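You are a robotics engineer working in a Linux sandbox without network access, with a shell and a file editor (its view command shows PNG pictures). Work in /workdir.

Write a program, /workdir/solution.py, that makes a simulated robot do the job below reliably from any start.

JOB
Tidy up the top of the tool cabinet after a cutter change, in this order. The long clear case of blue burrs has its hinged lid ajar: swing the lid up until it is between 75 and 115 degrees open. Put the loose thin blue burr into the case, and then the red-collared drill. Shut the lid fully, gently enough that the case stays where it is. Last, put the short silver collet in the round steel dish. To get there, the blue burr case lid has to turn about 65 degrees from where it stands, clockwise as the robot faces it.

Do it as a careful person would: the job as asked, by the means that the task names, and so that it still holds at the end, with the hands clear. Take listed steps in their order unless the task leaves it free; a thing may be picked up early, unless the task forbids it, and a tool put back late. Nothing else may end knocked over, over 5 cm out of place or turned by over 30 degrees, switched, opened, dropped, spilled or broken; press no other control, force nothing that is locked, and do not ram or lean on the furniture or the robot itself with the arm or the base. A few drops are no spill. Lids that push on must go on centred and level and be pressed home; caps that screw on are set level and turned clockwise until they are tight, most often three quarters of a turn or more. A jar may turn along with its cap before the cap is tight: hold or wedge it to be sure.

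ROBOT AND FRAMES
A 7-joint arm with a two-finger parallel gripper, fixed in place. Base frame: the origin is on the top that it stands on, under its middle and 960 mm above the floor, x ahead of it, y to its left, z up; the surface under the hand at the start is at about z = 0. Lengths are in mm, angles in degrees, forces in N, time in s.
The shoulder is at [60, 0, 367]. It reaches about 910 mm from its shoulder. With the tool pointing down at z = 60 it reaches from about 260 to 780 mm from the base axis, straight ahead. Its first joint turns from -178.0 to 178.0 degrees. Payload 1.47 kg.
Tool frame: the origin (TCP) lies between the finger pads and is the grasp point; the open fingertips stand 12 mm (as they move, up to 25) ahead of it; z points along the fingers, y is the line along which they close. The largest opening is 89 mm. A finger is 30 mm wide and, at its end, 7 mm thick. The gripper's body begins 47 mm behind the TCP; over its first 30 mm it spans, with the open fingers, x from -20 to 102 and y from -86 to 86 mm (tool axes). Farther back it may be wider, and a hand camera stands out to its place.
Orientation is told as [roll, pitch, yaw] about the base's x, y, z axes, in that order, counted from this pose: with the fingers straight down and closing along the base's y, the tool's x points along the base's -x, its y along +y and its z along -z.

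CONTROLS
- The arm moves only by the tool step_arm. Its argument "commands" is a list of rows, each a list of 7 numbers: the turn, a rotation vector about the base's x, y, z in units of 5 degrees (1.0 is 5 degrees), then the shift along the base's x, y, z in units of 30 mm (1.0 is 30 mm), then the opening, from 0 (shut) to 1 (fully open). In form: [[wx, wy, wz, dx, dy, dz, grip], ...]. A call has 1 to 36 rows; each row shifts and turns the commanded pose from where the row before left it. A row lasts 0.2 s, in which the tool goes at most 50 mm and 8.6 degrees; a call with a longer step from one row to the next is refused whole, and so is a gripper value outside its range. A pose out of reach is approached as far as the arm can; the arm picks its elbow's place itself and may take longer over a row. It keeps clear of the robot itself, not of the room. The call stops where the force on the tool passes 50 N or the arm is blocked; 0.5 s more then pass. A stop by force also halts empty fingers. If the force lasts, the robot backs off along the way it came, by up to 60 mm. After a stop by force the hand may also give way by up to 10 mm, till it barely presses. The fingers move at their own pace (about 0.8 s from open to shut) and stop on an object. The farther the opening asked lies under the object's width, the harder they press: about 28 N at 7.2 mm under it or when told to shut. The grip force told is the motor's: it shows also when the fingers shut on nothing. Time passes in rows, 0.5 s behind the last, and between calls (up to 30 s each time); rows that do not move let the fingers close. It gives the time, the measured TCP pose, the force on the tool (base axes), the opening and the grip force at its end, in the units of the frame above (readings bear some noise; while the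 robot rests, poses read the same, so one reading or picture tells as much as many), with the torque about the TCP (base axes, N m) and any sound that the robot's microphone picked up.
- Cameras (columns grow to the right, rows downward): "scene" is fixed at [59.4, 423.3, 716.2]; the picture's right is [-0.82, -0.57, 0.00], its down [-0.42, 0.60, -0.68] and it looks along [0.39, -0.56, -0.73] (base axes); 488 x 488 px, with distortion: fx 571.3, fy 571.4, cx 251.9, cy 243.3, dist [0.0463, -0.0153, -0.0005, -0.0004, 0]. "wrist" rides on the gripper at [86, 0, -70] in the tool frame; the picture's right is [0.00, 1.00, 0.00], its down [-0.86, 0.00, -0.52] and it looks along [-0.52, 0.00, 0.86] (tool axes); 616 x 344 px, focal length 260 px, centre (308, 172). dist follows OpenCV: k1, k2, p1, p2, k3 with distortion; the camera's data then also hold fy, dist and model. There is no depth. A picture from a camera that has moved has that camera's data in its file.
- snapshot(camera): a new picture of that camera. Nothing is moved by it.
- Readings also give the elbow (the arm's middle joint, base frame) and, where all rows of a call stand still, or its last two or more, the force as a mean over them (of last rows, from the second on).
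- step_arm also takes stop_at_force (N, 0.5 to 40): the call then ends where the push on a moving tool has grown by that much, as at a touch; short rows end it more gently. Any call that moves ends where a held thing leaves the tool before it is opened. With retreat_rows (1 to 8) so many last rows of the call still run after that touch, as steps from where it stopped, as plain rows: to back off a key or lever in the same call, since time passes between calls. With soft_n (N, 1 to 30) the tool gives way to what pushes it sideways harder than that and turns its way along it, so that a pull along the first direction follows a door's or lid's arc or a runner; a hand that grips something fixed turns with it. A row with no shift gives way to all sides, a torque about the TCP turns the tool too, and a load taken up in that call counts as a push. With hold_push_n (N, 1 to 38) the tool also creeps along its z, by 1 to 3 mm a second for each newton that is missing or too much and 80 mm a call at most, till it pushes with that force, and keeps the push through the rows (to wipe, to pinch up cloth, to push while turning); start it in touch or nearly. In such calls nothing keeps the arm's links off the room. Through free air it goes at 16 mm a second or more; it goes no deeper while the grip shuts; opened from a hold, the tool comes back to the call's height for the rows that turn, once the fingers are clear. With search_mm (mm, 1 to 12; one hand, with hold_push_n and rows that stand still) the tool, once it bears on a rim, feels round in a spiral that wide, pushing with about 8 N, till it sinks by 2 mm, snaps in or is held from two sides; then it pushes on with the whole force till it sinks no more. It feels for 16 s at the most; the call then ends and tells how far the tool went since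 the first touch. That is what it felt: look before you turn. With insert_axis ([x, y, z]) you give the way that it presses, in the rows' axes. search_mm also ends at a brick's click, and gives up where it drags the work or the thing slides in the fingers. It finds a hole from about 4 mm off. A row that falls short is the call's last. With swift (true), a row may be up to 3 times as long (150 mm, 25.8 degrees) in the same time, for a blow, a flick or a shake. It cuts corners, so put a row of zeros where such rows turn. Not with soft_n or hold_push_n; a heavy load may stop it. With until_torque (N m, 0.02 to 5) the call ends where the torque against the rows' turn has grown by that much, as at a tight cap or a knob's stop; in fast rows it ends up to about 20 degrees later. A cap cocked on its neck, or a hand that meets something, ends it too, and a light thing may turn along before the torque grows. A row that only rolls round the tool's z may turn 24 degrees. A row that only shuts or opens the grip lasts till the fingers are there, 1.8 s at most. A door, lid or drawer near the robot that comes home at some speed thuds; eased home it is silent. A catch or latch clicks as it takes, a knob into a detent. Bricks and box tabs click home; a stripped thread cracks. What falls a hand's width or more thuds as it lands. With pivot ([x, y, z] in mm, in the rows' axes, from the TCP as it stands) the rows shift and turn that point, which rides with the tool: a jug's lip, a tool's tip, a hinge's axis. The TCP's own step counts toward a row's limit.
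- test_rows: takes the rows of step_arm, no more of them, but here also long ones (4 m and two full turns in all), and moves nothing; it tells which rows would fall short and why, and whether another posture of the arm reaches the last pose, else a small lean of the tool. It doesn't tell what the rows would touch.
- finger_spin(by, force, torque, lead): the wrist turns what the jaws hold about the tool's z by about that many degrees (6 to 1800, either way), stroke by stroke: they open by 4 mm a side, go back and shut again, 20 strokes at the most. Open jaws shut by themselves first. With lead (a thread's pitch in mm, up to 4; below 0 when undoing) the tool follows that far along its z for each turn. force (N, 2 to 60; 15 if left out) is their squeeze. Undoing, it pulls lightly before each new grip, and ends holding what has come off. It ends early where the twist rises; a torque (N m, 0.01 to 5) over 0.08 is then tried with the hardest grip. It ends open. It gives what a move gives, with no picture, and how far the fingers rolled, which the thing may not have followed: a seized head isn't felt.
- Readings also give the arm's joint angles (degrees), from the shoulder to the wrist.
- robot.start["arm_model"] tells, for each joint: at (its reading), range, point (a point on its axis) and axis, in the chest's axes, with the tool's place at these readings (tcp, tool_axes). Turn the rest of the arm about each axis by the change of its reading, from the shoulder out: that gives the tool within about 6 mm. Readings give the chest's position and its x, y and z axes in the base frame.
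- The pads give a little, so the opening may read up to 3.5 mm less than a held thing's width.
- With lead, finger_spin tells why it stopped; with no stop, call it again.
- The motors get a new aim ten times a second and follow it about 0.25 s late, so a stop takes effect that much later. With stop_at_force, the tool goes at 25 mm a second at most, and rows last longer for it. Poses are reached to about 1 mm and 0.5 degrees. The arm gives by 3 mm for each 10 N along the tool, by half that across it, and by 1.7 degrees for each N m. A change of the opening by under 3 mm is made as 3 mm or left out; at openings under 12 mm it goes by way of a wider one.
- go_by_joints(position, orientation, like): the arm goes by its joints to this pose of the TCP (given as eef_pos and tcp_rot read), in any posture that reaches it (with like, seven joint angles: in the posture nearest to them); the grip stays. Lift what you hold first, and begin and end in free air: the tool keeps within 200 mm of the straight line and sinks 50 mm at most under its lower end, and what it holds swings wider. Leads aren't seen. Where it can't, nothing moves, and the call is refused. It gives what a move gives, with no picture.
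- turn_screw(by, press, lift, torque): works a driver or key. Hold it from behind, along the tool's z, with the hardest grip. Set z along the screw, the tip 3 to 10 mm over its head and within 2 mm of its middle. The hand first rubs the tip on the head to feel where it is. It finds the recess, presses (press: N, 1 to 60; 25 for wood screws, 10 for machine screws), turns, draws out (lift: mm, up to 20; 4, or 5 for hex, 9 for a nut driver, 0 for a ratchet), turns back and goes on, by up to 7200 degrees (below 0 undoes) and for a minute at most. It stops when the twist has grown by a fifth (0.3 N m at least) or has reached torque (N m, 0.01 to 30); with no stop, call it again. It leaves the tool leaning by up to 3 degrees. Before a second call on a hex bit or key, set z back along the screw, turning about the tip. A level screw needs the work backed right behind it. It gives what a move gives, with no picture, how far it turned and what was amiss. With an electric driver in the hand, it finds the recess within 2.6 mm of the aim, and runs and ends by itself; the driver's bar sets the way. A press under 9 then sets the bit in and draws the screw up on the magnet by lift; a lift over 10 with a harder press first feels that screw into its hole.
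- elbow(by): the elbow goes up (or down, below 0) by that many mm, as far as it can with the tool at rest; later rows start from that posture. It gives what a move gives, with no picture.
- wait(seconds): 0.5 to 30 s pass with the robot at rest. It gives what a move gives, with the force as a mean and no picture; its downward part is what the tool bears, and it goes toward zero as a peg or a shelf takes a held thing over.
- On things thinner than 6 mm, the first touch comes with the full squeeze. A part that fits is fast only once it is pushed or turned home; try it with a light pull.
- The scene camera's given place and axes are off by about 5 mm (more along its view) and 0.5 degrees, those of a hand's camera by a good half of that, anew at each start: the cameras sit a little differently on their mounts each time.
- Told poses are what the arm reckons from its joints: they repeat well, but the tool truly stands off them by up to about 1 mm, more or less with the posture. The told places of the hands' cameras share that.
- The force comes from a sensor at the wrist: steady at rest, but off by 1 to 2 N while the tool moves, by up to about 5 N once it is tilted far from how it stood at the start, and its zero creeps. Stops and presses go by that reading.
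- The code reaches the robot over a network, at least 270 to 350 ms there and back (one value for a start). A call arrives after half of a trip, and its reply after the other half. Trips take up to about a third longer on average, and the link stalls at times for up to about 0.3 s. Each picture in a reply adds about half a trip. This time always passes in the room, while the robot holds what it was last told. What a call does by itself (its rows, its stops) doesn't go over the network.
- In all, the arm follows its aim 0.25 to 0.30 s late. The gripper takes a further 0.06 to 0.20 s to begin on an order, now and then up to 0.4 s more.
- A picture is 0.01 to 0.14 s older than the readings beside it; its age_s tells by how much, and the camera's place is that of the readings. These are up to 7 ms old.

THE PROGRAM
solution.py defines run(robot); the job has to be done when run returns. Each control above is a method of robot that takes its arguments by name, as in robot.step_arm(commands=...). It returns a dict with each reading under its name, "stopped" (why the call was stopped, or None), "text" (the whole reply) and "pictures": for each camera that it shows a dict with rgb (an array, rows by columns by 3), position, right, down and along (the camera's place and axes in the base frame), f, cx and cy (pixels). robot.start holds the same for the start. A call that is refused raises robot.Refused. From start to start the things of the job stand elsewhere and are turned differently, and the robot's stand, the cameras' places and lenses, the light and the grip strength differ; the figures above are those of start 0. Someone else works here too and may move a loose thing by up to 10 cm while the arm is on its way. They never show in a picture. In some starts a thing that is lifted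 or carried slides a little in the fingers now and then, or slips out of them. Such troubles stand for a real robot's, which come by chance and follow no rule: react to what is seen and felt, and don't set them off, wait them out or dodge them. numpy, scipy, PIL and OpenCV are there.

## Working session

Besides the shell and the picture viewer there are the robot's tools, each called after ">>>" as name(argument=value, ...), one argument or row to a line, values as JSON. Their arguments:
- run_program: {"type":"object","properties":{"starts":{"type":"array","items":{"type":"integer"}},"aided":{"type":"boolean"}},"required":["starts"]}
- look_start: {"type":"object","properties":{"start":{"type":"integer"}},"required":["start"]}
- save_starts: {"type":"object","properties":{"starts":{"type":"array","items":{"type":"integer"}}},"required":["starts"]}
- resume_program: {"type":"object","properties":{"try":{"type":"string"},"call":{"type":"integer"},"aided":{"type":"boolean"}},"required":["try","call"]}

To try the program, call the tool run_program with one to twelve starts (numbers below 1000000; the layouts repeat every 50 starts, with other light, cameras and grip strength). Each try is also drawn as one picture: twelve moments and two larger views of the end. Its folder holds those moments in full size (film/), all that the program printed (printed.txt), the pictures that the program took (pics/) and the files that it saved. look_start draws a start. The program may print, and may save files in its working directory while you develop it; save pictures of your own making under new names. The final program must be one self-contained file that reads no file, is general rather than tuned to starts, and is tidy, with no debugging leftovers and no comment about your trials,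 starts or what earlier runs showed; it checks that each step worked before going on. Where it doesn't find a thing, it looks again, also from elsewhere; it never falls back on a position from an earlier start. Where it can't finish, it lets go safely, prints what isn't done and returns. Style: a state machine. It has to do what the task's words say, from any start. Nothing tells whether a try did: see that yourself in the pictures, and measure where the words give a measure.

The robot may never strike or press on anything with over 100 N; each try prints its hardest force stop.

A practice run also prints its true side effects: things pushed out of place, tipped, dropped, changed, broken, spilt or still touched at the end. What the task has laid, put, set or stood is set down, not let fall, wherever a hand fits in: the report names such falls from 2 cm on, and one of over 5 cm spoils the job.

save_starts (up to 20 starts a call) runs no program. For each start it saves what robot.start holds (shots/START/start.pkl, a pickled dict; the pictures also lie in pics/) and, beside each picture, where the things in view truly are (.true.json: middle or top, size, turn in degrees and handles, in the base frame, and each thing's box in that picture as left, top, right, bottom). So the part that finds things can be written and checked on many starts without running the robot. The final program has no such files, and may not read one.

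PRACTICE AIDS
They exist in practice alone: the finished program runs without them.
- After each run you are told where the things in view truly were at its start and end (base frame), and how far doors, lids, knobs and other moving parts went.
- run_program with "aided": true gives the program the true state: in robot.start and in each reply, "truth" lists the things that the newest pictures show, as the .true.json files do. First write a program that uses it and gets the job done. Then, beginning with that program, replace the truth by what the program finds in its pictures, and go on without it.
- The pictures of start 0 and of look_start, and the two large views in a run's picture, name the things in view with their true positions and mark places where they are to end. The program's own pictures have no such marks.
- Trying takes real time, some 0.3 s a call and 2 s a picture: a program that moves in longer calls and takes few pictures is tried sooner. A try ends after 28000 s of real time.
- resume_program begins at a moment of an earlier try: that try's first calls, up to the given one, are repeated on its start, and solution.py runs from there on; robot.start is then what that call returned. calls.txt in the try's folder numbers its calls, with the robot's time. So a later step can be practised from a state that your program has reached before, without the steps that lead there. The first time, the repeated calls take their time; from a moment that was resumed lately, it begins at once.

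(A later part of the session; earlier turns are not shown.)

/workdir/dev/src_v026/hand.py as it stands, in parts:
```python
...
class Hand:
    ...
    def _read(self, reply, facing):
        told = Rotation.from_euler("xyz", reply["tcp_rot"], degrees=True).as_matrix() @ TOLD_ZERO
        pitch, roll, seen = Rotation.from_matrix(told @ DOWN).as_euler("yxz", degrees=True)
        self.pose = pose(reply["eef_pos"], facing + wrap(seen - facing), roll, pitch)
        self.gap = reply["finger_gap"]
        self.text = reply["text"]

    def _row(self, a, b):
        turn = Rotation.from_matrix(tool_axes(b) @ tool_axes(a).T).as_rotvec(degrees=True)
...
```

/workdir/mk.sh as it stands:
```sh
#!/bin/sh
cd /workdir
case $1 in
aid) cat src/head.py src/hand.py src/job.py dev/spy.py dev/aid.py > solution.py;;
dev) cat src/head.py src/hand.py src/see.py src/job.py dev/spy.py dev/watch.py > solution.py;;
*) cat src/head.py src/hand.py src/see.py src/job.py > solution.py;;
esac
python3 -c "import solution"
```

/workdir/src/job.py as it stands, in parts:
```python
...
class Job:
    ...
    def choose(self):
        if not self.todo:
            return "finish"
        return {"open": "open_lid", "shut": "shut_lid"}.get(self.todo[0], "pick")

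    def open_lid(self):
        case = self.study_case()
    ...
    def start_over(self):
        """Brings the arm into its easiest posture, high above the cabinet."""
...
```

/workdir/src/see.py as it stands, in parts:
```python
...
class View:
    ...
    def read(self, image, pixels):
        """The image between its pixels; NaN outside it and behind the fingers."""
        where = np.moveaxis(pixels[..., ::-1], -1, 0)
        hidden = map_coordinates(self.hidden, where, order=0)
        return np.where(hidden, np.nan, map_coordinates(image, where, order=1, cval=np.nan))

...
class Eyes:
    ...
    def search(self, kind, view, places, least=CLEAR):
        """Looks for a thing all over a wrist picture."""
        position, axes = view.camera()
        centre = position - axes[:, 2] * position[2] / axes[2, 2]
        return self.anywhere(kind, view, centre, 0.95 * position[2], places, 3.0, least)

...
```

```bash
cd /workdir; for s in 52 59 39; do echo == $s; python3 - $s <<'E'
import sys,re
last=None
for l in open(f'runs/031_start{sys.argv[1]}/log.txt'):
    m=re.search(r'^(\d+) (\S+) (\S+) .*?(\[[^\]]*\]) (\[[^\]]*\]).* J (\[[^\]]*\])',l)
    if m:
        J=eval(m.group(6))
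        if last is None or max(abs(a-b) for a,b in zip(J,last))>25:
            print(m.group(1),m.group(2),m.group(3),[int(v) for v in eval(m.group(4))],m.group(5),J); last=J
E
done; cat runs/031_start52/printed.txt | cut -c1-900
```

```text
== 52
2 survey:open go_b [393, 220, 229] [0, 0, -147] [40, -5, -6, 140, 0, 45, 0]
5 open_lid:open step [333, 178, 110] [0, 0, 133] [38, 3, -5, 158, 1, 18, 78]
7 open_lid:open step [369, 201, 190] [0, 0, -147] [38, -5, -5, 148, -1, 37, 0]
9 open_lid:open step [334, 178, 110] [0, 0, -67] [38, 3, -5, 158, 1, 19, -81]
12 open_lid:open step [318, 161, 77] [-45, 0, 134] [-3, 11, 24, 168, 160, 41, -95]
16 open_lid:open step [333, 176, 130] [0, 0, 135] [-5, 27, 48, 129, 145, -37, -66]
21 pick:burr step [388, 269, 105] [0, 0, 180] [4, 49, 52, 107, 128, -50, -96]
47 make_room:burr step [433, 204, 26] [0, 0, -139] [-6, 62, 53, 107, 111, -49, -138]
63 lay_in_case:burr step [270, 151, 50] [0, 0, 134] [17, 26, 30, 146, 129, -16, -39]
73 pick:drill step [300, 270, 130] [0, 0, 146] [11, 34, 49, 121, 140, -42, -58]
75 pick:drill step [300, 275, 105] [0, 0, 90] [26, 32, 31, 118, 151, -36, -13]
85 lay_in_case:drill step [265, 157, 50] [0, 0, -136] [0, 32, 51, 150, 105, -25, -104]
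93 check_case:drill step [335, 178, 130] [0, 0, -141] [-19, 38, 67, 132, 126, -45, -131]
97 shut_lid:shut step [387, 228, 104] [0, 0, 134] [5, 40, 41, 112, 140, -42, -63]
106 pick:collet step [292, -37, 129] [0, 0, 93] [-51, 10, 48, 146, 162, -26, -81]
108 pick:collet step [288, -38, 129] [0, 0, 171] [-67, 14, 66, 148, 151, -28, -146]
112 pick:collet step [301, 37, 104] [0, 0, -90] [-61, 81, 86, 155, 90, -80, -175]
122 lay_in_dish:collet step [295, -6, 50] [0, 0, 171] [-68, 76, 73, 157, 79, -71, -82]
133 check_dish:collet step [289, -38, 230] [0, 0, 170] [-88, 63, 112, 151, 122, -76, -106]
== 59
2 survey:open go_b [419, 175, 230] [0, 0, -154] [21, -5, 4, 139, 0, 45, 0]
5 open_lid:open step [350, 150, 109] [0, 0, 127] [23, 3, 4, 158, 0, 18, 80]
7 open_lid:open step [387, 169, 190] [0, 0, -152] [23, -5, 3, 148, 0, 36, 0]
9 open_lid:open step [350, 151, 109] [0, 0, -72] [25, 3, 2, 158, 0, 18, -79]
12 open_lid:open step [352, 169, 78] [45, 0, 180] [46, 31, 0, 126, -32, 63, 73]
15 open_lid:open step [353, 148, 129] [0, 0, 180] [32, -1, -5, 158, 0, 23, 27]
20 pick:burr step [381, 270, 105] [0, 0, 1] [11, 18, 26, 138, -19, 25, -126]
30 lay_in_case:burr step [376, 210, 50] [0, 0, 180] [50, 23, -12, 145, 22, 12, 17]
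42 pick:drill step [301, 274, 105] [0, 0, -90] [57, 9, -8, 150, 4, 20, -43]
54 lay_in_case:drill step [385, 150, 51] [0, 0, -90] [29, 20, -3, 150, 5, 9, -68]
64 shut_lid:shut step [351, 73, 104] [0, 0, 179] [23, 0, -9, 163, 1, 16, 13]
73 pick:collet step [275, -78, 129] [0, 0, 131] [0, -21, -27, 176, -23, 25, 43]
77 pick:collet step [309, 36, 129] [0, 0, -172] [29, -16, -26, 172, -19, 23, 13]
79 pick:collet step [301, 38, 105] [0, 0, -83] [44, -10, -44, 173, -28, 16, -69]
81 pick:collet step [301, 38, 65] [0, 0, -85] [44, 8, -21, 169, 48, 4, -120]
84 pick:collet step [301, 38, 30] [0, 0, -85] [20, 22, 6, 157, 92, -2, -161]
88 pick:collet step [301, 38, 50] [0, 0, -85] [32, 13, -7, 165, 66, 1, -135]
89 lay_in_dish:collet step [223, -29, 51] [0, 0, 161] [22, 12, -8, 168, 116, 2, -83]
91 lay_in_dish:collet step [203, -52, 51] [0, -8, 161] [-52, 24, 49, 163, 115, -18, -101]
95 lay_in_dish:collet step [202, -52, 104] [0, -8, 161] [-83, 22, 77, 160, 136, -29, -125]
100 check_dish:collet step [276, -77, 230] [0, 0, 161] [-118, 29, 116, 146, 146, -52, -137]
== 39
2 survey:open go_b [410, 193, 230] [0, 0, -151] [28, -5, 0, 140, 0, 44, 0]
5 open_lid:open step [400, 189, 110] [0, 0, 129] [37, 11, -8, 145, 4, 22, 77]
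7 open_lid:open step [438, 209, 190] [0, 0, -151] [29, 5, 0, 135, 0, 38, 0]
9 open_lid:open step [401, 190, 110] [0, 0, -71] [20, 11, 7, 145, -4, 23, -76]
12 open_lid:open step [380, 186, 78] [45, 0, -79] [45, 16, -7, 155, -149, 36, 86]
15 open_lid:open step [400, 190, 130] [0, 0, -79] [76, 50, -67, 118, -120, -55, 55]
30 make_room:burr step [417, 291, 27] [0, 0, -136] [75, 73, -60, 96, -105, -60, 123]
36 pick:burr step [417, 292, 104] [0, 0, -44] [71, 55, -52, 96, -127, -56, 42]
46 lay_in_case:burr step [334, 203, 51] [0, 0, -79] [75, 46, -52, 129, -113, -38, 52]
58 pick:drill step [348, 274, 113] [0, 0, 164] [97, 88, -88, 118, -90, -87, 175]
61 recover:drill go_b [409, 194, 229] [0, 0, -151] [35, -5, -6, 140, -1, 44, 0]
64 pick:drill step [351, 276, 104] [0, 0, 90] [56, 14, -11, 143, 8, 22, 127]
74 lay_in_case:drill step [331, 212, 51] [0, 0, -169] [26, 19, 7, 152, -19, 8, 41]
86 shut_lid:shut step [473, 204, 104] [0, 0, -79] [-2, 25, 27, 129, -23, 30, -57]
96 pick:collet step [502, 11, 129] [0, 0, -178] [-8, 15, 9, 134, -5, 29, 3]
98 pick:collet step [340, 35, 129] [0, 0, -173] [-5, -9, 13, 167, 5, 21, -3]
100 pick:collet step [351, 39, 104] [0, 0, -89] [1, 0, 6, 164, 0, 15, -83]
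112 lay_in_dish:collet step [502, 11, 51] [0, 0, -94] [-3, 28, 3, 133, -4, 18, -80]
119 check_dish:collet step [503, 11, 129] [0, 0, -179] [8, 15, -6, 134, 3, 29, -2]
> survey > open_lid > open_lid > pick:burr > pick:burr > make_room:burr > pick:burr > lay_in_case:burr [hand guess -0.5 seen -1.8/0 true -2.9 z1.4 tilt 90] > check_case:burr [bed (25.5, 3.0) ([25.5, 0.0, 7.0], 90) lid 103] > pick:drill > lay_in_case:drill [hand guess 5.2 seen 5.8/0 true 5.3 z3.6 tilt 89] > check_case:drill [bed (34.0, 9.0) ([33.9, -1.4, 10.0], 95) lid 104] > shut_lid > pick:collet > lay_in_dish:collet > check_dish:collet [added 302] Done.
```

```bash
cd /workdir; python3 - <<'E'
import re
p='src/hand.py'; s=open(p).read()
s=s.replace('''        self.gap = reply["finger_gap"]
        self.text = reply["text"]
''','''        self.gap = reply["finger_gap"]
        self.wrist_flipped = abs(reply["joint angles"][4]) > 90
        self.text = reply["text"]
''')
open(p,'w').write(s)
p='src/job.py'; s=open(p).read()
s=s.replace('''            return "finish"
        return {"open": "open_lid", "shut": "shut_lid"}''','''            return "finish"
        if self.hand.wrist_flipped:
            self.start_over()
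        return {"open": "open_lid", "shut": "shut_lid"}''')
open(p,'w').write(s)
E
grep -n "wrist_flipped" src/*.py; ./mk.sh dev
```

```text
src/hand.py:81:        self.wrist_flipped = abs(reply["joint angles"][4]) > 90
src/job.py:128:        if self.hand.wrist_flipped:
```

>>> run_program(
  starts=[89,102,109,61,62,63,64,65,66,67,68,69],
  aided=true,
)

```text
start 89: the program ran to its end; ended at 237 s after 132 calls; force stops 0; side effects: none; picture: runs/034_start89/film.png
truly, at the start (base frame, mm): blue burr case lid middle [408.0, 190.0, 28.0], turned to 29.9 degrees (shut 0.0, open 175.0); 2.1 mm blue burr middle [430.0, 270.0, 1.0], turned 180.0 degrees; blue burr case middle [401.0, 189.0, 7.0], turned 101.0 degrees; red-collared drill middle [350.0, 270.0, 3.0], turned 180.0 degrees; spare collet middle [350.0, 39.0, 5.0], turned 180.0 degrees; screw dish middle [502.0, 9.0, 11.0], turned -73.0 degrees; spare nut middle [491.0, 27.0, 4.0], turned -33.0 degrees; spare nut middle [521.0, 23.0, 4.0], turned -53.0 degrees; spare nut middle [506.0, 31.0, 4.0], turned -73.0 degrees; 1.0 mm blue burr middle [411.0, 157.0, 7.0], turned 101.0 degrees; collared gold burr middle [410.0, 164.0, 7.0], turned 101.0 degrees; 1.2 mm blue burr middle [408.0, 172.0, 7.0], turned 101.0 degrees; 1.4 mm blue burr middle [407.0, 179.0, 7.0], turned 101.0 degrees; 1.5 mm blue burr middle [406.0, 186.0, 7.0], turned 101.0 degrees; 1.6 mm blue burr middle [404.0, 193.0, 7.0], turned 101.0 degrees; 1.7 mm blue burr middle [403.0, 200.0, 7.0], turned 101.0 degrees
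truly, at the end (base frame, mm): blue burr case lid middle [405.0, 191.0, 15.0], turned to -0.0 degrees (shut 0.0, open 175.0); 2.1 mm blue burr middle [400.0, 216.0, 7.0], turned 102.0 degrees; blue burr case middle [406.0, 191.0, 7.0], turned 101.0 degrees; red-collared drill middle [397.0, 223.0, 8.0], turned 74.0 degrees; spare collet middle [498.0, 14.0, 6.0], turned 178.0 degrees; screw dish middle [502.0, 9.0, 11.0], turned -73.0 degrees; spare nut middle [506.0, 31.0, 4.0], turned -73.0 degrees; spare nut middle [490.0, 29.0, 4.0], turned -34.0 degrees; spare nut middle [521.0, 23.0, 4.0], turned -53.0 degrees; 1.0 mm blue burr middle [416.0, 159.0, 7.0], turned 101.0 degrees; collared gold burr middle [414.0, 166.0, 7.0], turned 101.0 degrees; 1.2 mm blue burr middle [413.0, 174.0, 7.0], turned 101.0 degrees; 1.4 mm blue burr middle [412.0, 181.0, 7.0], turned 101.0 degrees; 1.5 mm blue burr middle [410.0, 188.0, 7.0], turned 101.0 degrees; 1.6 mm blue burr middle [409.0, 195.0, 7.0], turned 101.0 degrees; 1.7 mm blue burr middle [408.0, 203.0, 7.0], turned 101.0 degrees
truly, parts that move: blue burr case lid turns from 0 (shut) to 175 (open) degrees: 29.9 at the start, -0 to 102.3 on the way, -0 at the end; top tool cabinet drawer slides from 0 (shut) to 375 (open) mm: 0 at the start, 0 to 0 on the way, 0 at the end
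> survey > open_lid > open_lid > pick:burr > make_room:burr > pick:burr > make_room:burr > pick:burr > lay_in_case:burr [hand guess 1.9 seen 2.2/0 true 1.3 z1.9 tilt 90] > check_case:burr [bed (25.0, 2.0) ([25.7, 1.1, 7.0], 90) lid 102] > pick:drill > lay_in_case:drill [hand guess 6.3 seen 6.6/0 true 5.0 z4.1 tilt 89] > check_case:drill [bed (33.0, 10.0) ([33.9, 1.6, 8.0], 106) lid 102] > shut_lid > pick:collet > lay_in_dish:collet > check_dish:collet [added 266] Done.

start 102: the program ran to its end; ended at 192 s after 102 calls; force stops 0; side effects: none; picture: runs/034_start102/film.png
truly, at the start (base frame, mm): blue burr case lid middle [337.0, 182.0, 28.0], turned to 29.9 degrees (shut 0.0, open 175.0); 2.1 mm blue burr middle [380.0, 270.0, 1.0], turned 180.0 degrees; blue burr case middle [332.0, 177.0, 7.0], turned 135.0 degrees; red-collared drill middle [300.0, 270.0, 3.0], turned 180.0 degrees; spare collet middle [300.0, 39.0, 5.0], turned 180.0 degrees; screw dish middle [290.0, -38.0, 11.0], turned 179.0 degrees
truly, at the end (base frame, mm): blue burr case lid middle [335.0, 178.0, 15.0], turned to -0.0 degrees (shut 0.0, open 175.0); 2.1 mm blue burr middle [312.0, 195.0, 9.0], turned 133.0 degrees; blue burr case middle [335.0, 179.0, 7.0], turned 135.0 degrees; red-collared drill middle [306.0, 201.0, 9.0], turned 114.0 degrees; spare collet middle [288.0, -37.0, 6.0], turned 82.0 degrees; screw dish middle [290.0, -38.0, 11.0], turned 179.0 degrees; spare nut middle [311.0, -33.0, 4.0], turned -141.0 degrees; spare nut middle [310.0, -48.0, 4.0], turned 179.0 degrees; spare nut middle [298.0, -60.0, 4.0], turned -161.0 degrees; 1.0 mm blue burr middle [361.0, 158.0, 7.0], turned 135.0 degrees; collared gold burr middle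 [356.0, 163.0, 7.0], turned 135.0 degrees; 1.2 mm blue burr middle [351.0, 168.0, 7.0], turned 135.0 degrees; 1.4 mm blue burr middle [345.0, 174.0, 7.0], turned 135.0 degrees; 1.5 mm blue burr middle [340.0, 179.0, 7.0], turned 135.0 degrees; 1.6 mm blue burr middle [335.0, 184.0, 7.0], turned 135.0 degrees; 1.7 mm blue burr middle [330.0, 189.0, 7.0], turned 135.0 degrees
truly, parts that move: blue burr case lid turns from 0 (shut) to 175 (open) degrees: 29.9 at the start, -0 to 101.2 on the way, -0 at the end; top tool cabinet drawer slides from 0 (shut) to 375 (open) mm: 0 at the start, 0 to 0 on the way, 0 at the end
> survey > open_lid > open_lid > pick:burr > lay_in_case:burr [hand guess -6.0 seen -6.5/0 true -6.3 z2.2 tilt 90] > check_case:burr [bed (28.5, 3.0) ([28.3, 1.4, 9.0], 109) lid 100] > pick:drill > lay_in_case:drill [hand guess 5.8 seen 6.6/0 true 6.8 z3.3 tilt 90] > check_case:drill [bed (34.5, 10.0) ([36.8, 2.8, 9.0], 108) lid 102] > shut_lid > pick:collet > lay_in_dish:collet > check_dish:collet [added 278] Done.

start 109: the program ran to its end; ended at 184 s after 99 calls; force stops 0; side effects: none; picture: runs/034_start109/film.png
truly, at the start (base frame, mm): blue burr case lid middle [350.0, 142.0, 28.0], turned to 29.9 degrees (shut 0.0, open 175.0); 2.1 mm blue burr middle [380.0, 270.0, 1.0], turned 180.0 degrees; blue burr case middle [350.0, 149.0, 7.0], turned 0.0 degrees; red-collared drill middle [300.0, 270.0, 3.0], turned 180.0 degrees; spare collet middle [300.0, 39.0, 5.0], turned 180.0 degrees; screw dish middle [197.0, -49.0, 11.0], turned 149.0 degrees; 1.8 mm blue burr middle [368.0, 145.0, 7.0], turned 0.0 degrees; 1.7 mm blue burr middle [361.0, 145.0, 7.0], turned 0.0 degrees; 1.6 mm blue burr middle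 [354.0, 145.0, 7.0], turned 0.0 degrees; 1.5 mm blue burr middle [346.0, 145.0, 7.0], turned 0.0 degrees; 1.4 mm blue burr middle [339.0, 145.0, 7.0], turned 0.0 degrees; 1.2 mm blue burr middle [332.0, 145.0, 7.0], turned 0.0 degrees; collared gold burr middle [324.0, 145.0, 7.0], turned 0.0 degrees; 1.0 mm blue burr middle [317.0, 145.0, 7.0], turned 0.0 degrees; spare nut middle [218.0, -56.0, 4.0], turned -171.0 degrees; spare nut middle [209.0, -68.0, 4.0], turned 149.0 degrees
truly, at the end (base frame, mm): blue burr case lid middle [351.0, 147.0, 15.0], turned to -0.0 degrees (shut 0.0, open 175.0); 2.1 mm blue burr middle [376.0, 151.0, 8.0], turned 6.0 degrees; blue burr case middle [351.0, 146.0, 7.0], turned -1.0 degrees; red-collared drill middle [382.0, 151.0, 8.0], turned -26.0 degrees; spare collet middle [194.0, -52.0, 6.0], turned 81.0 degrees; screw dish middle [197.0, -49.0, 11.0], turned 149.0 degrees; spare nut middle [218.0, -56.0, 4.0], turned -171.0 degrees; spare nut middle [209.0, -68.0, 4.0], turned 149.0 degrees; spare nut middle [192.0, -72.0, 4.0], turned 169.0 degrees; 1.0 mm blue burr middle [318.0, 143.0, 7.0], turned -1.0 degrees; collared gold burr middle [325.0, 143.0, 7.0], turned -1.0 degrees; 1.2 mm blue burr middle [333.0, 143.0, 7.0], turned -1.0 degrees; 1.4 mm blue burr middle [340.0, 143.0, 7.0], turned -1.0 degrees; 1.5 mm blue burr middle [347.0, 143.0, 7.0], turned -1.0 degrees; 1.6 mm blue burr middle [355.0, 142.0, 7.0], turned -1.0 degrees; 1.7 mm blue burr middle [362.0, 142.0, 7.0], turned -1.0 degrees
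truly, parts that move: blue burr case lid turns from 0 (shut) to 175 (open) degrees: 29.9 at the start, -0 to 102.5 on the way, -0 at the end; top tool cabinet drawer slides from 0 (shut) to 375 (open) mm: 0 at the start, 0 to 0 on the way, 0 at the end
> survey > open_lid > open_lid > pick:burr > lay_in_case:burr [hand guess 0.8 seen 1.0/0 true 1.4 z1.4 tilt 90] > check_case:burr [bed (23.5, 3.0) ([24.0, 0.4, 9.0], 110) lid 103] > pick:drill > lay_in_case:drill [hand guess -4.0 seen -5.6/0 true -5.6 z4.9 tilt 90] > check_case:drill [bed (30.5, 13.0) ([31.9, 3.6, 9.0], 108) lid 103] > shut_lid > pick:collet > lay_in_dish:collet > check_dish:collet [added 339] Done.

start 61: the program ran to its end; ended at 200 s after 108 calls; force stops 0; side effects: none; picture: runs/034_start61/film.png
truly, at the start (base frame, mm): blue burr case lid middle [392.0, 131.0, 28.0], turned to 29.9 degrees (shut 0.0, open 175.0); 2.1 mm blue burr middle [430.0, 220.0, 1.0], turned 180.0 degrees; blue burr case middle [395.0, 137.0, 7.0], turned -27.0 degrees; red-collared drill middle [350.0, 220.0, 3.0], turned 180.0 degrees; spare collet middle [350.0, -11.0, 5.0], turned 180.0 degrees; screw dish middle [497.0, -43.0, 11.0], turned 123.0 degrees; 1.0 mm blue burr middle [364.0, 148.0, 7.0], turned -27.0 degrees; collared gold burr middle [370.0, 145.0, 7.0], turned -27.0 degrees; 1.2 mm blue burr middle [377.0, 142.0, 7.0], turned -27.0 degrees; 1.4 mm blue burr middle [383.0, 138.0, 7.0], turned -27.0 degrees; 1.5 mm blue burr middle [390.0, 135.0, 7.0], turned -27.0 degrees; 1.6 mm blue burr middle [397.0, 132.0, 7.0], turned -27.0 degrees; 1.7 mm blue burr middle [403.0, 128.0, 7.0], turned -27.0 degrees; 1.8 mm blue burr middle [410.0, 125.0, 7.0], turned -27.0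 degrees
truly, at the end (base frame, mm): blue burr case lid middle [394.0, 135.0, 15.0], turned to -0.0 degrees (shut 0.0, open 175.0); 2.1 mm blue burr middle [416.0, 128.0, 9.0], turned -28.0 degrees; blue burr case middle [394.0, 134.0, 7.0], turned -27.0 degrees; red-collared drill middle [425.0, 124.0, 8.0], turned -66.0 degrees; spare collet middle [494.0, -52.0, 6.0], turned -174.0 degrees; screw dish middle [497.0, -43.0, 11.0], turned 123.0 degrees; spare nut middle [513.0, -58.0, 4.0], turned 163.0 degrees; spare nut middle [500.0, -66.0, 4.0], turned 124.0 degrees; spare nut middle [483.0, -62.0, 4.0], turned 143.0 degrees; 1.8 mm blue burr middle [408.0, 122.0, 7.0], turned -27.0 degrees; 1.7 mm blue burr middle [402.0, 126.0, 7.0], turned -27.0 degrees; 1.6 mm blue burr middle [395.0, 129.0, 7.0], turned -27.0 degrees; 1.5 mm blue burr middle [389.0, 132.0, 7.0], turned -27.0 degrees; 1.4 mm blue burr middle [382.0, 136.0, 7.0], turned -27.0 degrees; 1.2 mm blue burr middle [376.0, 139.0, 7.0], turned -27.0 degrees; collared gold burr middle [369.0, 142.0, 7.0], turned -27.0 degrees
truly, parts that move: blue burr case lid turns from 0 (shut) to 175 (open) degrees: 29.9 at the start, -0 to 101.4 on the way, -0 at the end; top tool cabinet drawer slides from 0 (shut) to 375 (open) mm: 0 at the start, 0 to 0 on the way, 0 at the end
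> survey > open_lid > open_lid > pick:burr > lay_in_case:burr [hand guess 0.7 seen -1.8/0 true -0.7 z1.9 tilt 90] > check_case:burr [bed (23.5, 4.0) ([22.8, 1.5, 9.0], 109) lid 102] > pick:drill > lay_in_case:drill [hand guess -5.0 seen -6.3/0 true -8.4 z3.7 tilt 89] > check_case:drill [bed (31.0, 12.0) ([31.7, 1.6, 9.0], 108) lid 101] > shut_lid > pick:collet [26 no glint] > pick:collet > lay_in_dish:collet > check_dish:collet [added 203] Done.

start 62: the program ran to its end; ended at 179 s after 99 calls; force stops 0; side effects: none; picture: runs/034_start62/film.png
truly, at the start (base frame, mm): blue burr case lid middle [415.0, 181.0, 28.0], turned to 29.9 degrees (shut 0.0, open 175.0); 2.1 mm blue burr middle [430.0, 270.0, 1.0], turned 180.0 degrees; blue burr case middle [421.0, 178.0, 7.0], turned -117.0 degrees; red-collared drill middle [350.0, 270.0, 3.0], turned 180.0 degrees; spare collet middle [350.0, 39.0, 5.0], turned 180.0 degrees; screw dish middle [515.0, -31.0, 11.0], turned -140.0 degrees; 1.0 mm blue burr middle [433.0, 209.0, 7.0], turned -117.0 degrees; collared gold burr middle [429.0, 202.0, 7.0], turned -117.0 degrees; 1.2 mm blue burr middle [426.0, 196.0, 7.0], turned -117.0 degrees; 1.4 mm blue burr middle [423.0, 189.0, 7.0], turned -117.0 degrees; 1.5 mm blue burr middle [419.0, 183.0, 7.0], turned -117.0 degrees; 1.6 mm blue burr middle [416.0, 176.0, 7.0], turned -117.0 degrees; 1.7 mm blue burr middle [412.0, 170.0, 7.0], turned -117.0 degrees; 1.8 mm blue burr middle [409.0, 163.0, 7.0], turned -117.0 degrees
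truly, at the end (base frame, mm): blue burr case lid middle [418.0, 180.0, 15.0], turned to 0.0 degrees (shut 0.0, open 175.0); 2.1 mm blue burr middle [406.0, 157.0, 7.0], turned -118.0 degrees; blue burr case middle [418.0, 180.0, 7.0], turned -117.0 degrees; red-collared drill middle [406.0, 145.0, 8.0], turned -139.0 degrees; spare collet middle [514.0, -29.0, 6.0], turned 176.0 degrees; screw dish middle [515.0, -31.0, 11.0], turned -140.0 degrees; spare nut middle [528.0, -14.0, 4.0], turned -100.0 degrees; spare nut middle [537.0, -26.0, 4.0], turned -140.0 degrees; spare nut middle [535.0, -43.0, 4.0], turned -120.0 degrees; 1.8 mm blue burr middle [406.0, 165.0, 7.0], turned -117.0 degrees; 1.7 mm blue burr middle [409.0, 172.0, 7.0], turned -117.0 degrees; 1.6 mm blue burr middle [413.0, 178.0, 7.0], turned -117.0 degrees; 1.5 mm blue burr middle [416.0, 185.0, 7.0], turned -117.0 degrees; 1.4 mm blue burr middle [419.0, 192.0, 7.0], turned -117.0 degrees; 1.2 mm blue burr middle [423.0, 198.0, 7.0], turned -117.0 degrees; collared gold burr middle [426.0, 205.0, 7.0], turned -117.0 degrees
truly, parts that move: blue burr case lid turns from 0 (shut) to 175 (open) degrees: 29.9 at the start, -0 to 102.2 on the way, 0 at the end; top tool cabinet drawer slides from 0 (shut) to 375 (open) mm: 0 at the start, 0 to 0 on the way, 0 at the end
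> survey > open_lid > open_lid > pick:burr > lay_in_case:burr [hand guess -6.0 seen -5.8/0 true -5.9 z1.4 tilt 90] > check_case:burr [bed (25.5, 1.0) ([25.9, -0.3, 7.0], 90) lid 102] > pick:drill > lay_in_case:drill [hand guess -5.0 seen -6.2/0 true -5.4 z4.0 tilt 89] > check_case:drill [bed (35.0, 12.0) ([36.2, 1.6, 9.0], 108) lid 102] > shut_lid > pick:collet > lay_in_dish:collet > check_dish:collet [added 252] Done.

start 63: the program ran to its end; ended at 198 s after 101 calls; force stops 0; side effects: none; picture: runs/034_start63/film.png
truly, at the start (base frame, mm): blue burr case lid middle [324.0, -167.0, 28.0], turned to 29.9 degrees (shut 0.0, open 175.0); 2.1 mm blue burr middle [460.0, -78.0, 1.0], turned 135.0 degrees; blue burr case middle [323.0, -173.0, 7.0], turned 174.0 degrees; red-collared drill middle [403.0, -21.0, 3.0], turned 135.0 degrees; spare collet middle [240.0, -185.0, 5.0], turned 135.0 degrees; screw dish middle [109.0, -191.0, 11.0], turned 20.0 degrees; spare nut middle [91.0, -203.0, 4.0], turned 60.0 degrees; spare nut middle [87.0, -188.0, 4.0], turned 20.0 degrees; spare nut middle [94.0, -173.0, 4.0], turned 40.0 degrees; 1.8 mm blue burr middle [305.0, -167.0, 7.0], turned 174.0 degrees; 1.7 mm blue burr middle [313.0, -168.0, 7.0], turned 174.0 degrees; 1.6 mm blue burr middle [320.0, -169.0, 7.0], turned 174.0 degrees; 1.5 mm blue burr middle [327.0, -170.0, 7.0], turned 174.0 degrees; 1.4 mm blue burr middle [335.0, -170.0, 7.0], turned 174.0 degrees; 1.2 mm blue burr middle [342.0, -171.0, 7.0], turned 174.0 degrees; collared gold burr middle [349.0, -172.0, 7.0], turned 174.0 degrees
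truly, at the end (base frame, mm): blue burr case lid middle [322.0, -172.0, 15.0], turned to -0.0 degrees (shut 0.0, open 175.0); 2.1 mm blue burr middle [296.0, -171.0, 7.0], turned 173.0 degrees; blue burr case middle [323.0, -171.0, 7.0], turned 174.0 degrees; red-collared drill middle [289.0, -173.0, 7.0], turned 154.0 degrees; spare collet middle [107.0, -182.0, 6.0], turned -167.0 degrees; screw dish middle [109.0, -191.0, 11.0], turned 20.0 degrees; spare nut middle [91.0, -203.0, 4.0], turned 60.0 degrees; spare nut middle [87.0, -188.0, 4.0], turned 20.0 degrees; spare nut middle [94.0, -173.0, 4.0], turned 40.0 degrees; 1.8 mm blue burr middle [305.0, -166.0, 7.0], turned 174.0 degrees; 1.7 mm blue burr middle [312.0, -166.0, 7.0], turned 174.0 degrees; 1.6 mm blue burr middle [319.0, -167.0, 7.0], turned 174.0 degrees; 1.5 mm blue burr middle [327.0, -168.0, 7.0], turned 174.0 degrees; 1.4 mm blue burr middle [334.0, -169.0, 7.0], turned 174.0 degrees; 1.2 mm blue burr middle [341.0, -169.0, 7.0], turned 174.0 degrees; collared gold burr middle [349.0, -170.0, 7.0], turned 174.0 degrees
truly, parts that move: blue burr case lid turns from 0 (shut) to 175 (open) degrees: 29.9 at the start, -0 to 101.8 on the way, -0 at the end; top tool cabinet drawer slides from 0 (shut) to 375 (open) mm: 0 at the start, 0 to 0 on the way, 0 at the end; second tool cabinet drawer slides from 0 (shut) to 375 (open) mm: 0 at the start, 0 to 0 on the way, 0 at the end
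> survey [scene collet None] [scene collet None] > open_lid > open_lid > pick:burr > lay_in_case:burr [hand guess 0.7 seen -1.0/0 true 1.2 z2.4 tilt 90] > check_case:burr [bed (26.0, 4.0) ([25.9, 2.7, 7.0], 90) lid 102] > pick:drill > lay_in_case:drill [hand guess -5.6 seen -4.9/0 true -4.8 z3.7 tilt 90] > check_case:drill [bed (34.5, 12.0) ([34.9, 2.7, 9.0], 107) lid 101] > shut_lid > pick:collet > lay_in_dish:collet > check_dish:collet [added 387] Done.

start 64: the program ran to its end; ended at 230 s after 121 calls; force stops 0; side effects: none; picture: runs/034_start64/film.png
truly, at the start (base frame, mm): blue burr case lid middle [371.0, 180.0, 28.0], turned to 29.9 degrees (shut 0.0, open 175.0); 2.1 mm blue burr middle [380.0, 270.0, 1.0], turned 180.0 degrees; blue burr case middle [373.0, 186.0, 7.0], turned -18.0 degrees; red-collared drill middle [300.0, 270.0, 3.0], turned 180.0 degrees; spare collet middle [300.0, 39.0, 5.0], turned 180.0 degrees; screw dish middle [466.0, 5.0, 11.0], turned 82.0 degrees; spare nut middle [468.0, -17.0, 4.0], turned 122.0 degrees; spare nut middle [453.0, -14.0, 4.0], turned 82.0 degrees; spare nut middle [443.0, 0.0, 4.0], turned 102.0 degrees; 1.8 mm blue burr middle [389.0, 176.0, 7.0], turned -18.0 degrees; 1.7 mm blue burr middle [382.0, 179.0, 7.0], turned -18.0 degrees; 1.6 mm blue burr middle [375.0, 181.0, 7.0], turned -18.0 degrees; 1.5 mm blue burr middle [368.0, 183.0, 7.0], turned -18.0 degrees; 1.4 mm blue burr middle [361.0, 186.0, 7.0], turned -18.0 degrees; 1.2 mm blue burr middle [354.0, 188.0, 7.0], turned -18.0 degrees; collared gold burr middle [347.0, 190.0, 7.0], turned -18.0 degrees
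truly, at the end (base frame, mm): blue burr case lid middle [373.0, 184.0, 15.0], turned to -0.0 degrees (shut 0.0, open 175.0); 2.1 mm blue burr middle [398.0, 177.0, 8.0], turned 159.0 degrees; blue burr case middle [372.0, 183.0, 7.0], turned -19.0 degrees; red-collared drill middle [408.0, 177.0, 9.0], turned -42.0 degrees; spare collet middle [468.0, 7.0, 6.0], turned 178.0 degrees; screw dish middle [466.0, 5.0, 11.0], turned 82.0 degrees; spare nut middle [468.0, -17.0, 4.0], turned 122.0 degrees; spare nut middle [453.0, -14.0, 4.0], turned 82.0 degrees; spare nut middle [443.0, 0.0, 4.0], turned 102.0 degrees; 1.8 mm blue burr middle [389.0, 174.0, 7.0], turned -19.0 degrees; 1.7 mm blue burr middle [382.0, 176.0, 7.0], turned -19.0 degrees; 1.6 mm blue burr middle [375.0, 178.0, 7.0], turned -19.0 degrees; 1.5 mm blue burr middle [368.0, 181.0, 7.0], turned -19.0 degrees; 1.4 mm blue burr middle [361.0, 183.0, 7.0], turned -19.0 degrees; 1.2 mm blue burr middle [354.0, 185.0, 7.0], turned -19.0 degrees; collared gold burr middle [347.0, 188.0, 7.0], turned -19.0 degrees
truly, parts that move: blue burr case lid turns from 0 (shut) to 175 (open) degrees: 29.9 at the start, -0 to 103.3 on the way, -0 at the end; top tool cabinet drawer slides from 0 (shut) to 375 (open) mm: 0 at the start, 0 to 0 on the way, 0 at the end
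> survey [scene collet [365. 237.]] > open_lid > open_lid > pick:burr > make_room:burr > pick:burr > lay_in_case:burr [hand guess -1.4 seen -1.4/0 true -1.0 z1.9 tilt 90] > check_case:burr [bed (26.0, 4.0) ([26.9, 1.4, 8.0], 97) lid 103] > pick:drill > lay_in_case:drill [hand guess -5.3 seen -5.7/0 true -4.8 z3.8 tilt 89] > check_case:drill [bed (34.5, 12.0) ([36.4, 1.3, 9.0], 108) lid 104] > shut_lid > pick:collet [27 search collet NONE] > lay_in_dish:collet > check_dish:collet [added 276] Done.

start 65: the program ran to its end; ended at 210 s after 115 calls; force stops 0; side effects: none; picture: runs/034_start65/film.png
truly, at the start (base frame, mm): blue burr case lid middle [402.0, 212.0, 28.0], turned to 29.9 degrees (shut 0.0, open 175.0); 2.1 mm blue burr middle [430.0, 270.0, 1.0], turned 180.0 degrees; blue burr case middle [402.0, 205.0, 7.0], turned -177.0 degrees; red-collared drill middle [350.0, 270.0, 3.0], turned 180.0 degrees; spare collet middle [350.0, 39.0, 5.0], turned 180.0 degrees; screw dish middle [456.0, 64.0, 11.0], turned 126.0 degrees; 1.8 mm blue burr middle [384.0, 208.0, 7.0], turned -177.0 degrees; 1.7 mm blue burr middle [391.0, 208.0, 7.0], turned -177.0 degrees; 1.6 mm blue burr middle [398.0, 209.0, 7.0], turned -177.0 degrees; 1.5 mm blue burr middle [406.0, 209.0, 7.0], turned -177.0 degrees; 1.4 mm blue burr middle [413.0, 209.0, 7.0], turned -177.0 degrees; 1.2 mm blue burr middle [420.0, 210.0, 7.0], turned -177.0 degrees; collared gold burr middle [428.0, 210.0, 7.0], turned -177.0 degrees; 1.0 mm blue burr middle [435.0, 210.0, 7.0], turned -177.0 degrees; top tool cabinet drawer middle [230.0, 219.0, -88.0], slid to 0.0 (shut 0.0, open 375.0); spare nut middle [443.0, 44.0, 4.0], turned 146.0 degrees
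truly, at the end (base frame, mm): blue burr case lid middle [402.0, 209.0, 15.0], turned to -0.0 degrees (shut 0.0, open 175.0); 2.1 mm blue burr middle [376.0, 208.0, 7.0], turned -177.0 degrees; blue burr case middle [402.0, 210.0, 7.0], turned -177.0 degrees; red-collared drill middle [366.0, 203.0, 8.0], turned 162.0 degrees; spare collet middle [457.0, 65.0, 6.0], turned -171.0 degrees; screw dish middle [456.0, 64.0, 11.0], turned 126.0 degrees; spare nut middle [443.0, 44.0, 4.0], turned 146.0 degrees; spare nut middle [460.0, 42.0, 4.0], turned 126.0 degrees; spare nut middle [472.0, 50.0, 4.0], turned 166.0 degrees; 1.0 mm blue burr middle [434.0, 216.0, 7.0], turned -177.0 degrees; collared gold burr middle [427.0, 215.0, 7.0], turned -177.0 degrees; 1.2 mm blue burr middle [420.0, 215.0, 7.0], turned -177.0 degrees; 1.4 mm blue burr middle [412.0, 215.0, 7.0], turned -177.0 degrees; 1.5 mm blue burr middle [405.0, 214.0, 7.0], turned -177.0 degrees; 1.6 mm blue burr middle [398.0, 214.0, 7.0], turned -177.0 degrees; 1.7 mm blue burr middle [390.0, 213.0, 7.0], turned -177.0 degrees
truly, parts that move: blue burr case lid turns from 0 (shut) to 175 (open) degrees: 29.9 at the start, -0 to 101.9 on the way, -0 at the end; top tool cabinet drawer slides from 0 (shut) to 375 (open) mm: 0 at the start, 0 to 0 on the way, 0 at the end; second tool cabinet drawer slides from 0 (shut) to 375 (open) mm: 0 at the start, 0 to 0 on the way, 0 at the end
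> survey > open_lid > open_lid > pick:burr > make_room:burr > pick:burr > lay_in_case:burr [hand guess -5.6 seen -7.2/0 true -6.8 z1.4 tilt 90] > check_case:burr [bed (25.5, 2.0) ([26.1, 0.6, 7.0], 90) lid 102] > pick:drill > lay_in_case:drill [hand guess -9.4 seen -9.4/0 true -10.7 z3.3 tilt 90] > check_case:drill [bed (34.0, 12.0) ([36.2, 2.1, 9.0], 108) lid 101] > shut_lid > pick:collet > lay_in_dish:collet > check_dish:collet [added 202] Done.

start 66: the program ran to its end; ended at 185 s after 99 calls; force stops 0; side effects: none; picture: runs/034_start66/film.png
truly, at the start (base frame, mm): blue burr case lid middle [394.0, 185.0, 28.0], turned to 29.9 degrees (shut 0.0, open 175.0); 2.1 mm blue burr middle [430.0, 270.0, 1.0], turned 180.0 degrees; blue burr case middle [398.0, 180.0, 7.0], turned -141.0 degrees; red-collared drill middle [350.0, 270.0, 3.0], turned 180.0 degrees; spare collet middle [350.0, 39.0, 5.0], turned 180.0 degrees; screw dish middle [261.0, 42.0, 11.0], turned 81.0 degrees; spare nut middle [263.0, 20.0, 4.0], turned 121.0 degrees; spare nut middle [248.0, 24.0, 4.0], turned 81.0 degrees; spare nut middle [238.0, 37.0, 4.0], turned 101.0 degrees; 1.8 mm blue burr middle [381.0, 171.0, 7.0], turned -141.0 degrees; 1.7 mm blue burr middle [387.0, 176.0, 7.0], turned -141.0 degrees; 1.6 mm blue burr middle [393.0, 181.0, 7.0], turned -141.0 degrees; 1.5 mm blue burr middle [398.0, 185.0, 7.0], turned -141.0 degrees; 1.4 mm blue burr middle [404.0, 190.0, 7.0], turned -141.0 degrees; 1.2 mm blue burr middle [410.0, 194.0, 7.0], turned -141.0 degrees; collared gold burr middle [416.0, 199.0, 7.0], turned -141.0 degrees
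truly, at the end (base frame, mm): blue burr case lid middle [397.0, 182.0, 15.0], turned to -0.0 degrees (shut 0.0, open 175.0); 2.1 mm blue burr middle [377.0, 166.0, 7.0], turned -142.0 degrees; blue burr case middle [397.0, 183.0, 7.0], turned -141.0 degrees; red-collared drill middle [372.0, 156.0, 9.0], turned -163.0 degrees; spare collet middle [262.0, 42.0, 6.0], turned -78.0 degrees; screw dish middle [261.0, 42.0, 11.0], turned 81.0 degrees; spare nut middle [263.0, 20.0, 4.0], turned 121.0 degrees; spare nut middle [248.0, 24.0, 4.0], turned 81.0 degrees; spare nut middle [238.0, 37.0, 4.0], turned 101.0 degrees; 1.8 mm blue burr middle [380.0, 174.0, 7.0], turned -141.0 degrees; 1.7 mm blue burr middle [386.0, 179.0, 7.0], turned -141.0 degrees; 1.6 mm blue burr middle [392.0, 183.0, 7.0], turned -141.0 degrees; 1.5 mm blue burr middle [397.0, 188.0, 7.0], turned -141.0 degrees; 1.4 mm blue burr middle [403.0, 193.0, 7.0], turned -141.0 degrees; 1.2 mm blue burr middle [409.0, 197.0, 7.0], turned -141.0 degrees; collared gold burr middle [414.0, 202.0, 7.0], turned -141.0 degrees
truly, parts that move: blue burr case lid turns from 0 (shut) to 175 (open) degrees: 29.9 at the start, -0 to 103.3 on the way, -0 at the end; top tool cabinet drawer slides from 0 (shut) to 375 (open) mm: 0 at the start, 0 to 0 on the way, 0 at the end; second tool cabinet drawer slides from 0 (shut) to 375 (open) mm: 0 at the start, 0 to 0 on the way, 0 at the end
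> survey > open_lid > open_lid > pick:burr > lay_in_case:burr [hand guess -6.5 seen -7.0/0 true -5.9 z2.1 tilt 90] > check_case:burr [bed (25.5, 2.0) ([26.2, 0.6, 7.0], 90) lid 103] > pick:drill > lay_in_case:drill [hand guess -4.9 seen -5.3/0 true -5.3 z3.2 tilt 88] > check_case:drill [bed (35.5, 12.0) ([36.7, 2.4, 9.0], 108) lid 102] > shut_lid > pick:collet > lay_in_dish:collet > check_dish:collet [added 329] Done.

start 67: the program ran to its end; ended at 241 s after 129 calls; force stops 0; side effects: none; picture: runs/034_start67/film.png
truly, at the start (base frame, mm): blue burr case lid middle [404.0, 195.0, 28.0], turned to 29.9 degrees (shut 0.0, open 175.0); 2.1 mm blue burr middle [430.0, 270.0, 1.0], turned 180.0 degrees; blue burr case middle [411.0, 195.0, 7.0], turned -93.0 degrees; red-collared drill middle [350.0, 270.0, 3.0], turned 180.0 degrees; spare collet middle [350.0, 39.0, 5.0], turned 180.0 degrees; screw dish middle [494.0, 77.0, 11.0], turned 10.0 degrees; 1.0 mm blue burr middle [409.0, 228.0, 7.0], turned -93.0 degrees; collared gold burr middle [408.0, 221.0, 7.0], turned -93.0 degrees; 1.2 mm blue burr middle [408.0, 213.0, 7.0], turned -93.0 degrees; 1.4 mm blue burr middle [408.0, 206.0, 7.0], turned -93.0 degrees; 1.5 mm blue burr middle [407.0, 199.0, 7.0], turned -93.0 degrees; 1.6 mm blue burr middle [407.0, 191.0, 7.0], turned -93.0 degrees; 1.7 mm blue burr middle [407.0, 184.0, 7.0], turned -93.0 degrees; 1.8 mm blue burr middle [406.0, 177.0, 7.0], turned -93.0 degrees; spare nut middle [482.0, 97.0, 4.0], turned 30.0 degrees; spare nut middle [473.0, 83.0, 4.0], turned 10.0 degrees
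truly, at the end (base frame, mm): blue burr case lid middle [408.0, 195.0, 15.0], turned to -0.0 degrees (shut 0.0, open 175.0); 2.1 mm blue burr middle [410.0, 169.0, 7.0], turned 87.0 degrees; blue burr case middle [407.0, 195.0, 7.0], turned -93.0 degrees; red-collared drill middle [410.0, 159.0, 9.0], turned -113.0 degrees; spare collet middle [492.0, 76.0, 6.0], turned -175.0 degrees; screw dish middle [494.0, 77.0, 11.0], turned 10.0 degrees; spare nut middle [474.0, 68.0, 4.0], turned 50.0 degrees; spare nut middle [473.0, 83.0, 4.0], turned 10.0 degrees; spare nut middle [482.0, 97.0, 4.0], turned 30.0 degrees; 1.8 mm blue burr middle [402.0, 177.0, 7.0], turned -93.0 degrees; 1.7 mm blue burr middle [403.0, 184.0, 7.0], turned -93.0 degrees; 1.6 mm blue burr middle [403.0, 192.0, 7.0], turned -93.0 degrees; 1.5 mm blue burr middle [403.0, 199.0, 7.0], turned -93.0 degrees; 1.4 mm blue burr middle [404.0, 206.0, 7.0], turned -93.0 degrees; 1.2 mm blue burr middle [404.0, 214.0, 7.0], turned -93.0 degrees; collared gold burr middle [404.0, 221.0, 7.0], turned -93.0 degrees
truly, parts that move: blue burr case lid turns from 0 (shut) to 175 (open) degrees: 29.9 at the start, -0 to 102.2 on the way, -0 at the end; top tool cabinet drawer slides from 0 (shut) to 375 (open) mm: 0 at the start, 0 to 0 on the way, 0 at the end
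> survey > open_lid > open_lid > pick:burr > make_room:burr > pick:burr > make_room:burr > pick:burr > lay_in_case:burr [hand guess 1.2 seen -0.5/0 true 2.0 z1.7 tilt 90] > check_case:burr [bed (26.5, 7.0) ([25.8, 5.4, 7.0], 90) lid 102] > pick:drill > lay_in_case:drill [hand guess -4.4 seen -5.0/0 true -4.0 z3.4 tilt 89] > check_case:drill [bed (35.5, 13.0) ([36.9, 2.9, 9.0], 108) lid 102] > shut_lid > pick:collet > lay_in_dish:collet > check_dish:collet [added 254] Done.

start 68: the program ran to its end; ended at 218 s after 119 calls; force stops 0; side effects: none; picture: runs/034_start68/film.png
truly, at the start (base frame, mm): blue burr case lid middle [369.0, -200.0, 28.0], turned to 29.9 degrees (shut 0.0, open 175.0); 2.1 mm blue burr middle [495.0, -113.0, 1.0], turned 135.0 degrees; blue burr case middle [363.0, -203.0, 7.0], turned 112.0 degrees; red-collared drill middle [438.0, -57.0, 3.0], turned 135.0 degrees; spare collet middle [275.0, -220.0, 5.0], turned 135.0 degrees; screw dish middle [131.0, -199.0, 11.0], turned -142.0 degrees; 1.0 mm blue burr middle [379.0, -232.0, 7.0], turned 112.0 degrees; collared gold burr middle [376.0, -225.0, 7.0], turned 112.0 degrees; 1.2 mm blue burr middle [373.0, -219.0, 7.0], turned 112.0 degrees; 1.4 mm blue burr middle [371.0, -212.0, 7.0], turned 112.0 degrees; 1.5 mm blue burr middle [368.0, -205.0, 7.0], turned 112.0 degrees; 1.6 mm blue burr middle [365.0, -198.0, 7.0], turned 112.0 degrees; 1.7 mm blue burr middle [362.0, -191.0, 7.0], turned 112.0 degrees; 1.8 mm blue burr middle [360.0, -184.0, 7.0], turned 112.0 degrees; spare nut middle [151.0, -211.0, 4.0], turned -122.0 degrees
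truly, at the end (base frame, mm): blue burr case lid middle [365.0, -202.0, 15.0], turned to -0.0 degrees (shut 0.0, open 175.0); 2.1 mm blue burr middle [355.0, -177.0, 7.0], turned 111.0 degrees; blue burr case middle [365.0, -201.0, 7.0], turned 111.0 degrees; red-collared drill middle [349.0, -173.0, 8.0], turned -51.0 degrees; spare collet middle [133.0, -199.0, 6.0], turned -160.0 degrees; screw dish middle [131.0, -199.0, 11.0], turned -142.0 degrees; spare nut middle [151.0, -211.0, 4.0], turned -122.0 degrees; spare nut middle [153.0, -194.0, 4.0], turned -142.0 degrees; spare nut middle [144.0, -182.0, 4.0], turned -102.0 degrees; 1.8 mm blue burr middle [362.0, -183.0, 7.0], turned 111.0 degrees; 1.7 mm blue burr middle [365.0, -190.0, 7.0], turned 111.0 degrees; 1.6 mm blue burr middle [368.0, -197.0, 7.0], turned 111.0 degrees; 1.5 mm blue burr middle [370.0, -203.0, 7.0], turned 111.0 degrees; 1.4 mm blue burr middle [373.0, -210.0, 7.0], turned 111.0 degrees; 1.2 mm blue burr middle [376.0, -217.0, 7.0], turned 111.0 degrees; collared gold burr middle [378.0, -224.0, 7.0], turned 111.0 degrees
truly, parts that move: blue burr case lid turns from 0 (shut) to 175 (open) degrees: 29.9 at the start, -0 to 101.7 on the way, -0 at the end; top tool cabinet drawer slides from 0 (shut) to 375 (open) mm: 0 at the start, 0 to 0 on the way, 0 at the end
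> survey > open_lid > open_lid > pick:burr > lay_in_case:burr lay_in_case: stopped in row 23: the held thing left the tool; the commanded pose is now the measured one
> recover > check_case:burr [bed None ([54.7, 84.0, 1.0], 90) lid 103] > pick:burr > lay_in_case:burr [hand guess -0.1 seen -0.5/0 true 1.2 z1.7 tilt 90] > check_case:burr [bed (25.5, 4.0) ([26.0, 0.7, 7.0], 90) lid 101] > pick:drill > lay_in_case:drill [hand guess -5.2 seen -7.8/0 true -6.7 z6.3 tilt 90] > check_case:drill [bed (31.5, 13.0) ([32.1, 2.7, 9.0], 107) lid 101] > shut_lid > pick:collet > lay_in_dish:collet > check_dish:collet [added 274] Done.

start 69: the program ran to its end; ended at 190 s after 99 calls; force stops 0; side effects: none; picture: runs/034_start69/film.png
truly, at the start (base frame, mm): blue burr case lid middle [399.0, 128.0, 28.0], turned to 29.9 degrees (shut 0.0, open 175.0); 2.1 mm blue burr middle [430.0, 220.0, 1.0], turned 180.0 degrees; blue burr case middle [405.0, 125.0, 7.0], turned -121.0 degrees; red-collared drill middle [350.0, 220.0, 3.0], turned 180.0 degrees; spare collet middle [350.0, -11.0, 5.0], turned 180.0 degrees; screw dish middle [389.0, -111.0, 11.0], turned -73.0 degrees; spare nut middle [408.0, -97.0, 4.0], turned -53.0 degrees; spare nut middle [393.0, -89.0, 4.0], turned -73.0 degrees; spare nut middle [378.0, -93.0, 4.0], turned -33.0 degrees; 1.8 mm blue burr middle [392.0, 111.0, 7.0], turned -121.0 degrees; 1.7 mm blue burr middle [396.0, 117.0, 7.0], turned -121.0 degrees; 1.6 mm blue burr middle [400.0, 124.0, 7.0], turned -121.0 degrees; 1.5 mm blue burr middle [404.0, 130.0, 7.0], turned -121.0 degrees; 1.4 mm blue burr middle [407.0, 136.0, 7.0], turned -121.0 degrees; 1.2 mm blue burr middle [411.0, 143.0, 7.0], turned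 -121.0 degrees; collared gold burr middle [415.0, 149.0, 7.0], turned -121.0 degrees
truly, at the end (base frame, mm): blue burr case lid middle [402.0, 126.0, 15.0], turned to -0.0 degrees (shut 0.0, open 175.0); 2.1 mm blue burr middle [392.0, 102.0, 7.0], turned 58.0 degrees; blue burr case middle [402.0, 127.0, 7.0], turned -121.0 degrees; red-collared drill middle [387.0, 93.0, 9.0], turned -140.0 degrees; spare collet middle [390.0, -114.0, 6.0], turned 161.0 degrees; screw dish middle [389.0, -111.0, 11.0], turned -73.0 degrees; spare nut middle [378.0, -93.0, 4.0], turned -33.0 degrees; spare nut middle [393.0, -89.0, 4.0], turned -73.0 degrees; spare nut middle [408.0, -97.0, 4.0], turned -53.0 degrees; 1.8 mm blue burr middle [389.0, 113.0, 7.0], turned -121.0 degrees; 1.7 mm blue burr middle [392.0, 119.0, 7.0], turned -121.0 degrees; 1.6 mm blue burr middle [396.0, 125.0, 7.0], turned -121.0 degrees; 1.5 mm blue burr middle [400.0, 132.0, 7.0], turned -121.0 degrees; 1.4 mm blue burr middle [404.0, 138.0, 7.0], turned -121.0 degrees; 1.2 mm blue burr middle [408.0, 144.0, 7.0], turned -121.0 degrees; collared gold burr middle [412.0, 151.0, 7.0], turned -121.0 degrees
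truly, parts that move: blue burr case lid turns from 0 (shut) to 175 (open) degrees: 29.9 at the start, -0 to 101.5 on the way, -0 at the end; top tool cabinet drawer slides from 0 (shut) to 375 (open) mm: 0 at the start, 0 to 0 on the way, 0 at the end; second tool cabinet drawer slides from 0 (shut) to 375 (open) mm: 0 at the start, 0 to 0 on the way, 0 at the end
> survey > open_lid > open_lid > pick:burr > lay_in_case:burr [hand guess 0.5 seen -1.2/0 true -0.0 z2.7 tilt 90] > check_case:burr [bed (28.0, 5.0) ([27.6, 2.6, 9.0], 108) lid 101] > pick:drill > lay_in_case:drill [hand guess -5.4 seen -6.2/0 true -5.3 z3.3 tilt 89] > check_case:drill [bed (35.0, 14.0) ([36.5, 3.3, 9.0], 107) lid 101] > shut_lid > pick:collet > lay_in_dish:collet > check_dish:collet [added 306] Done.
```

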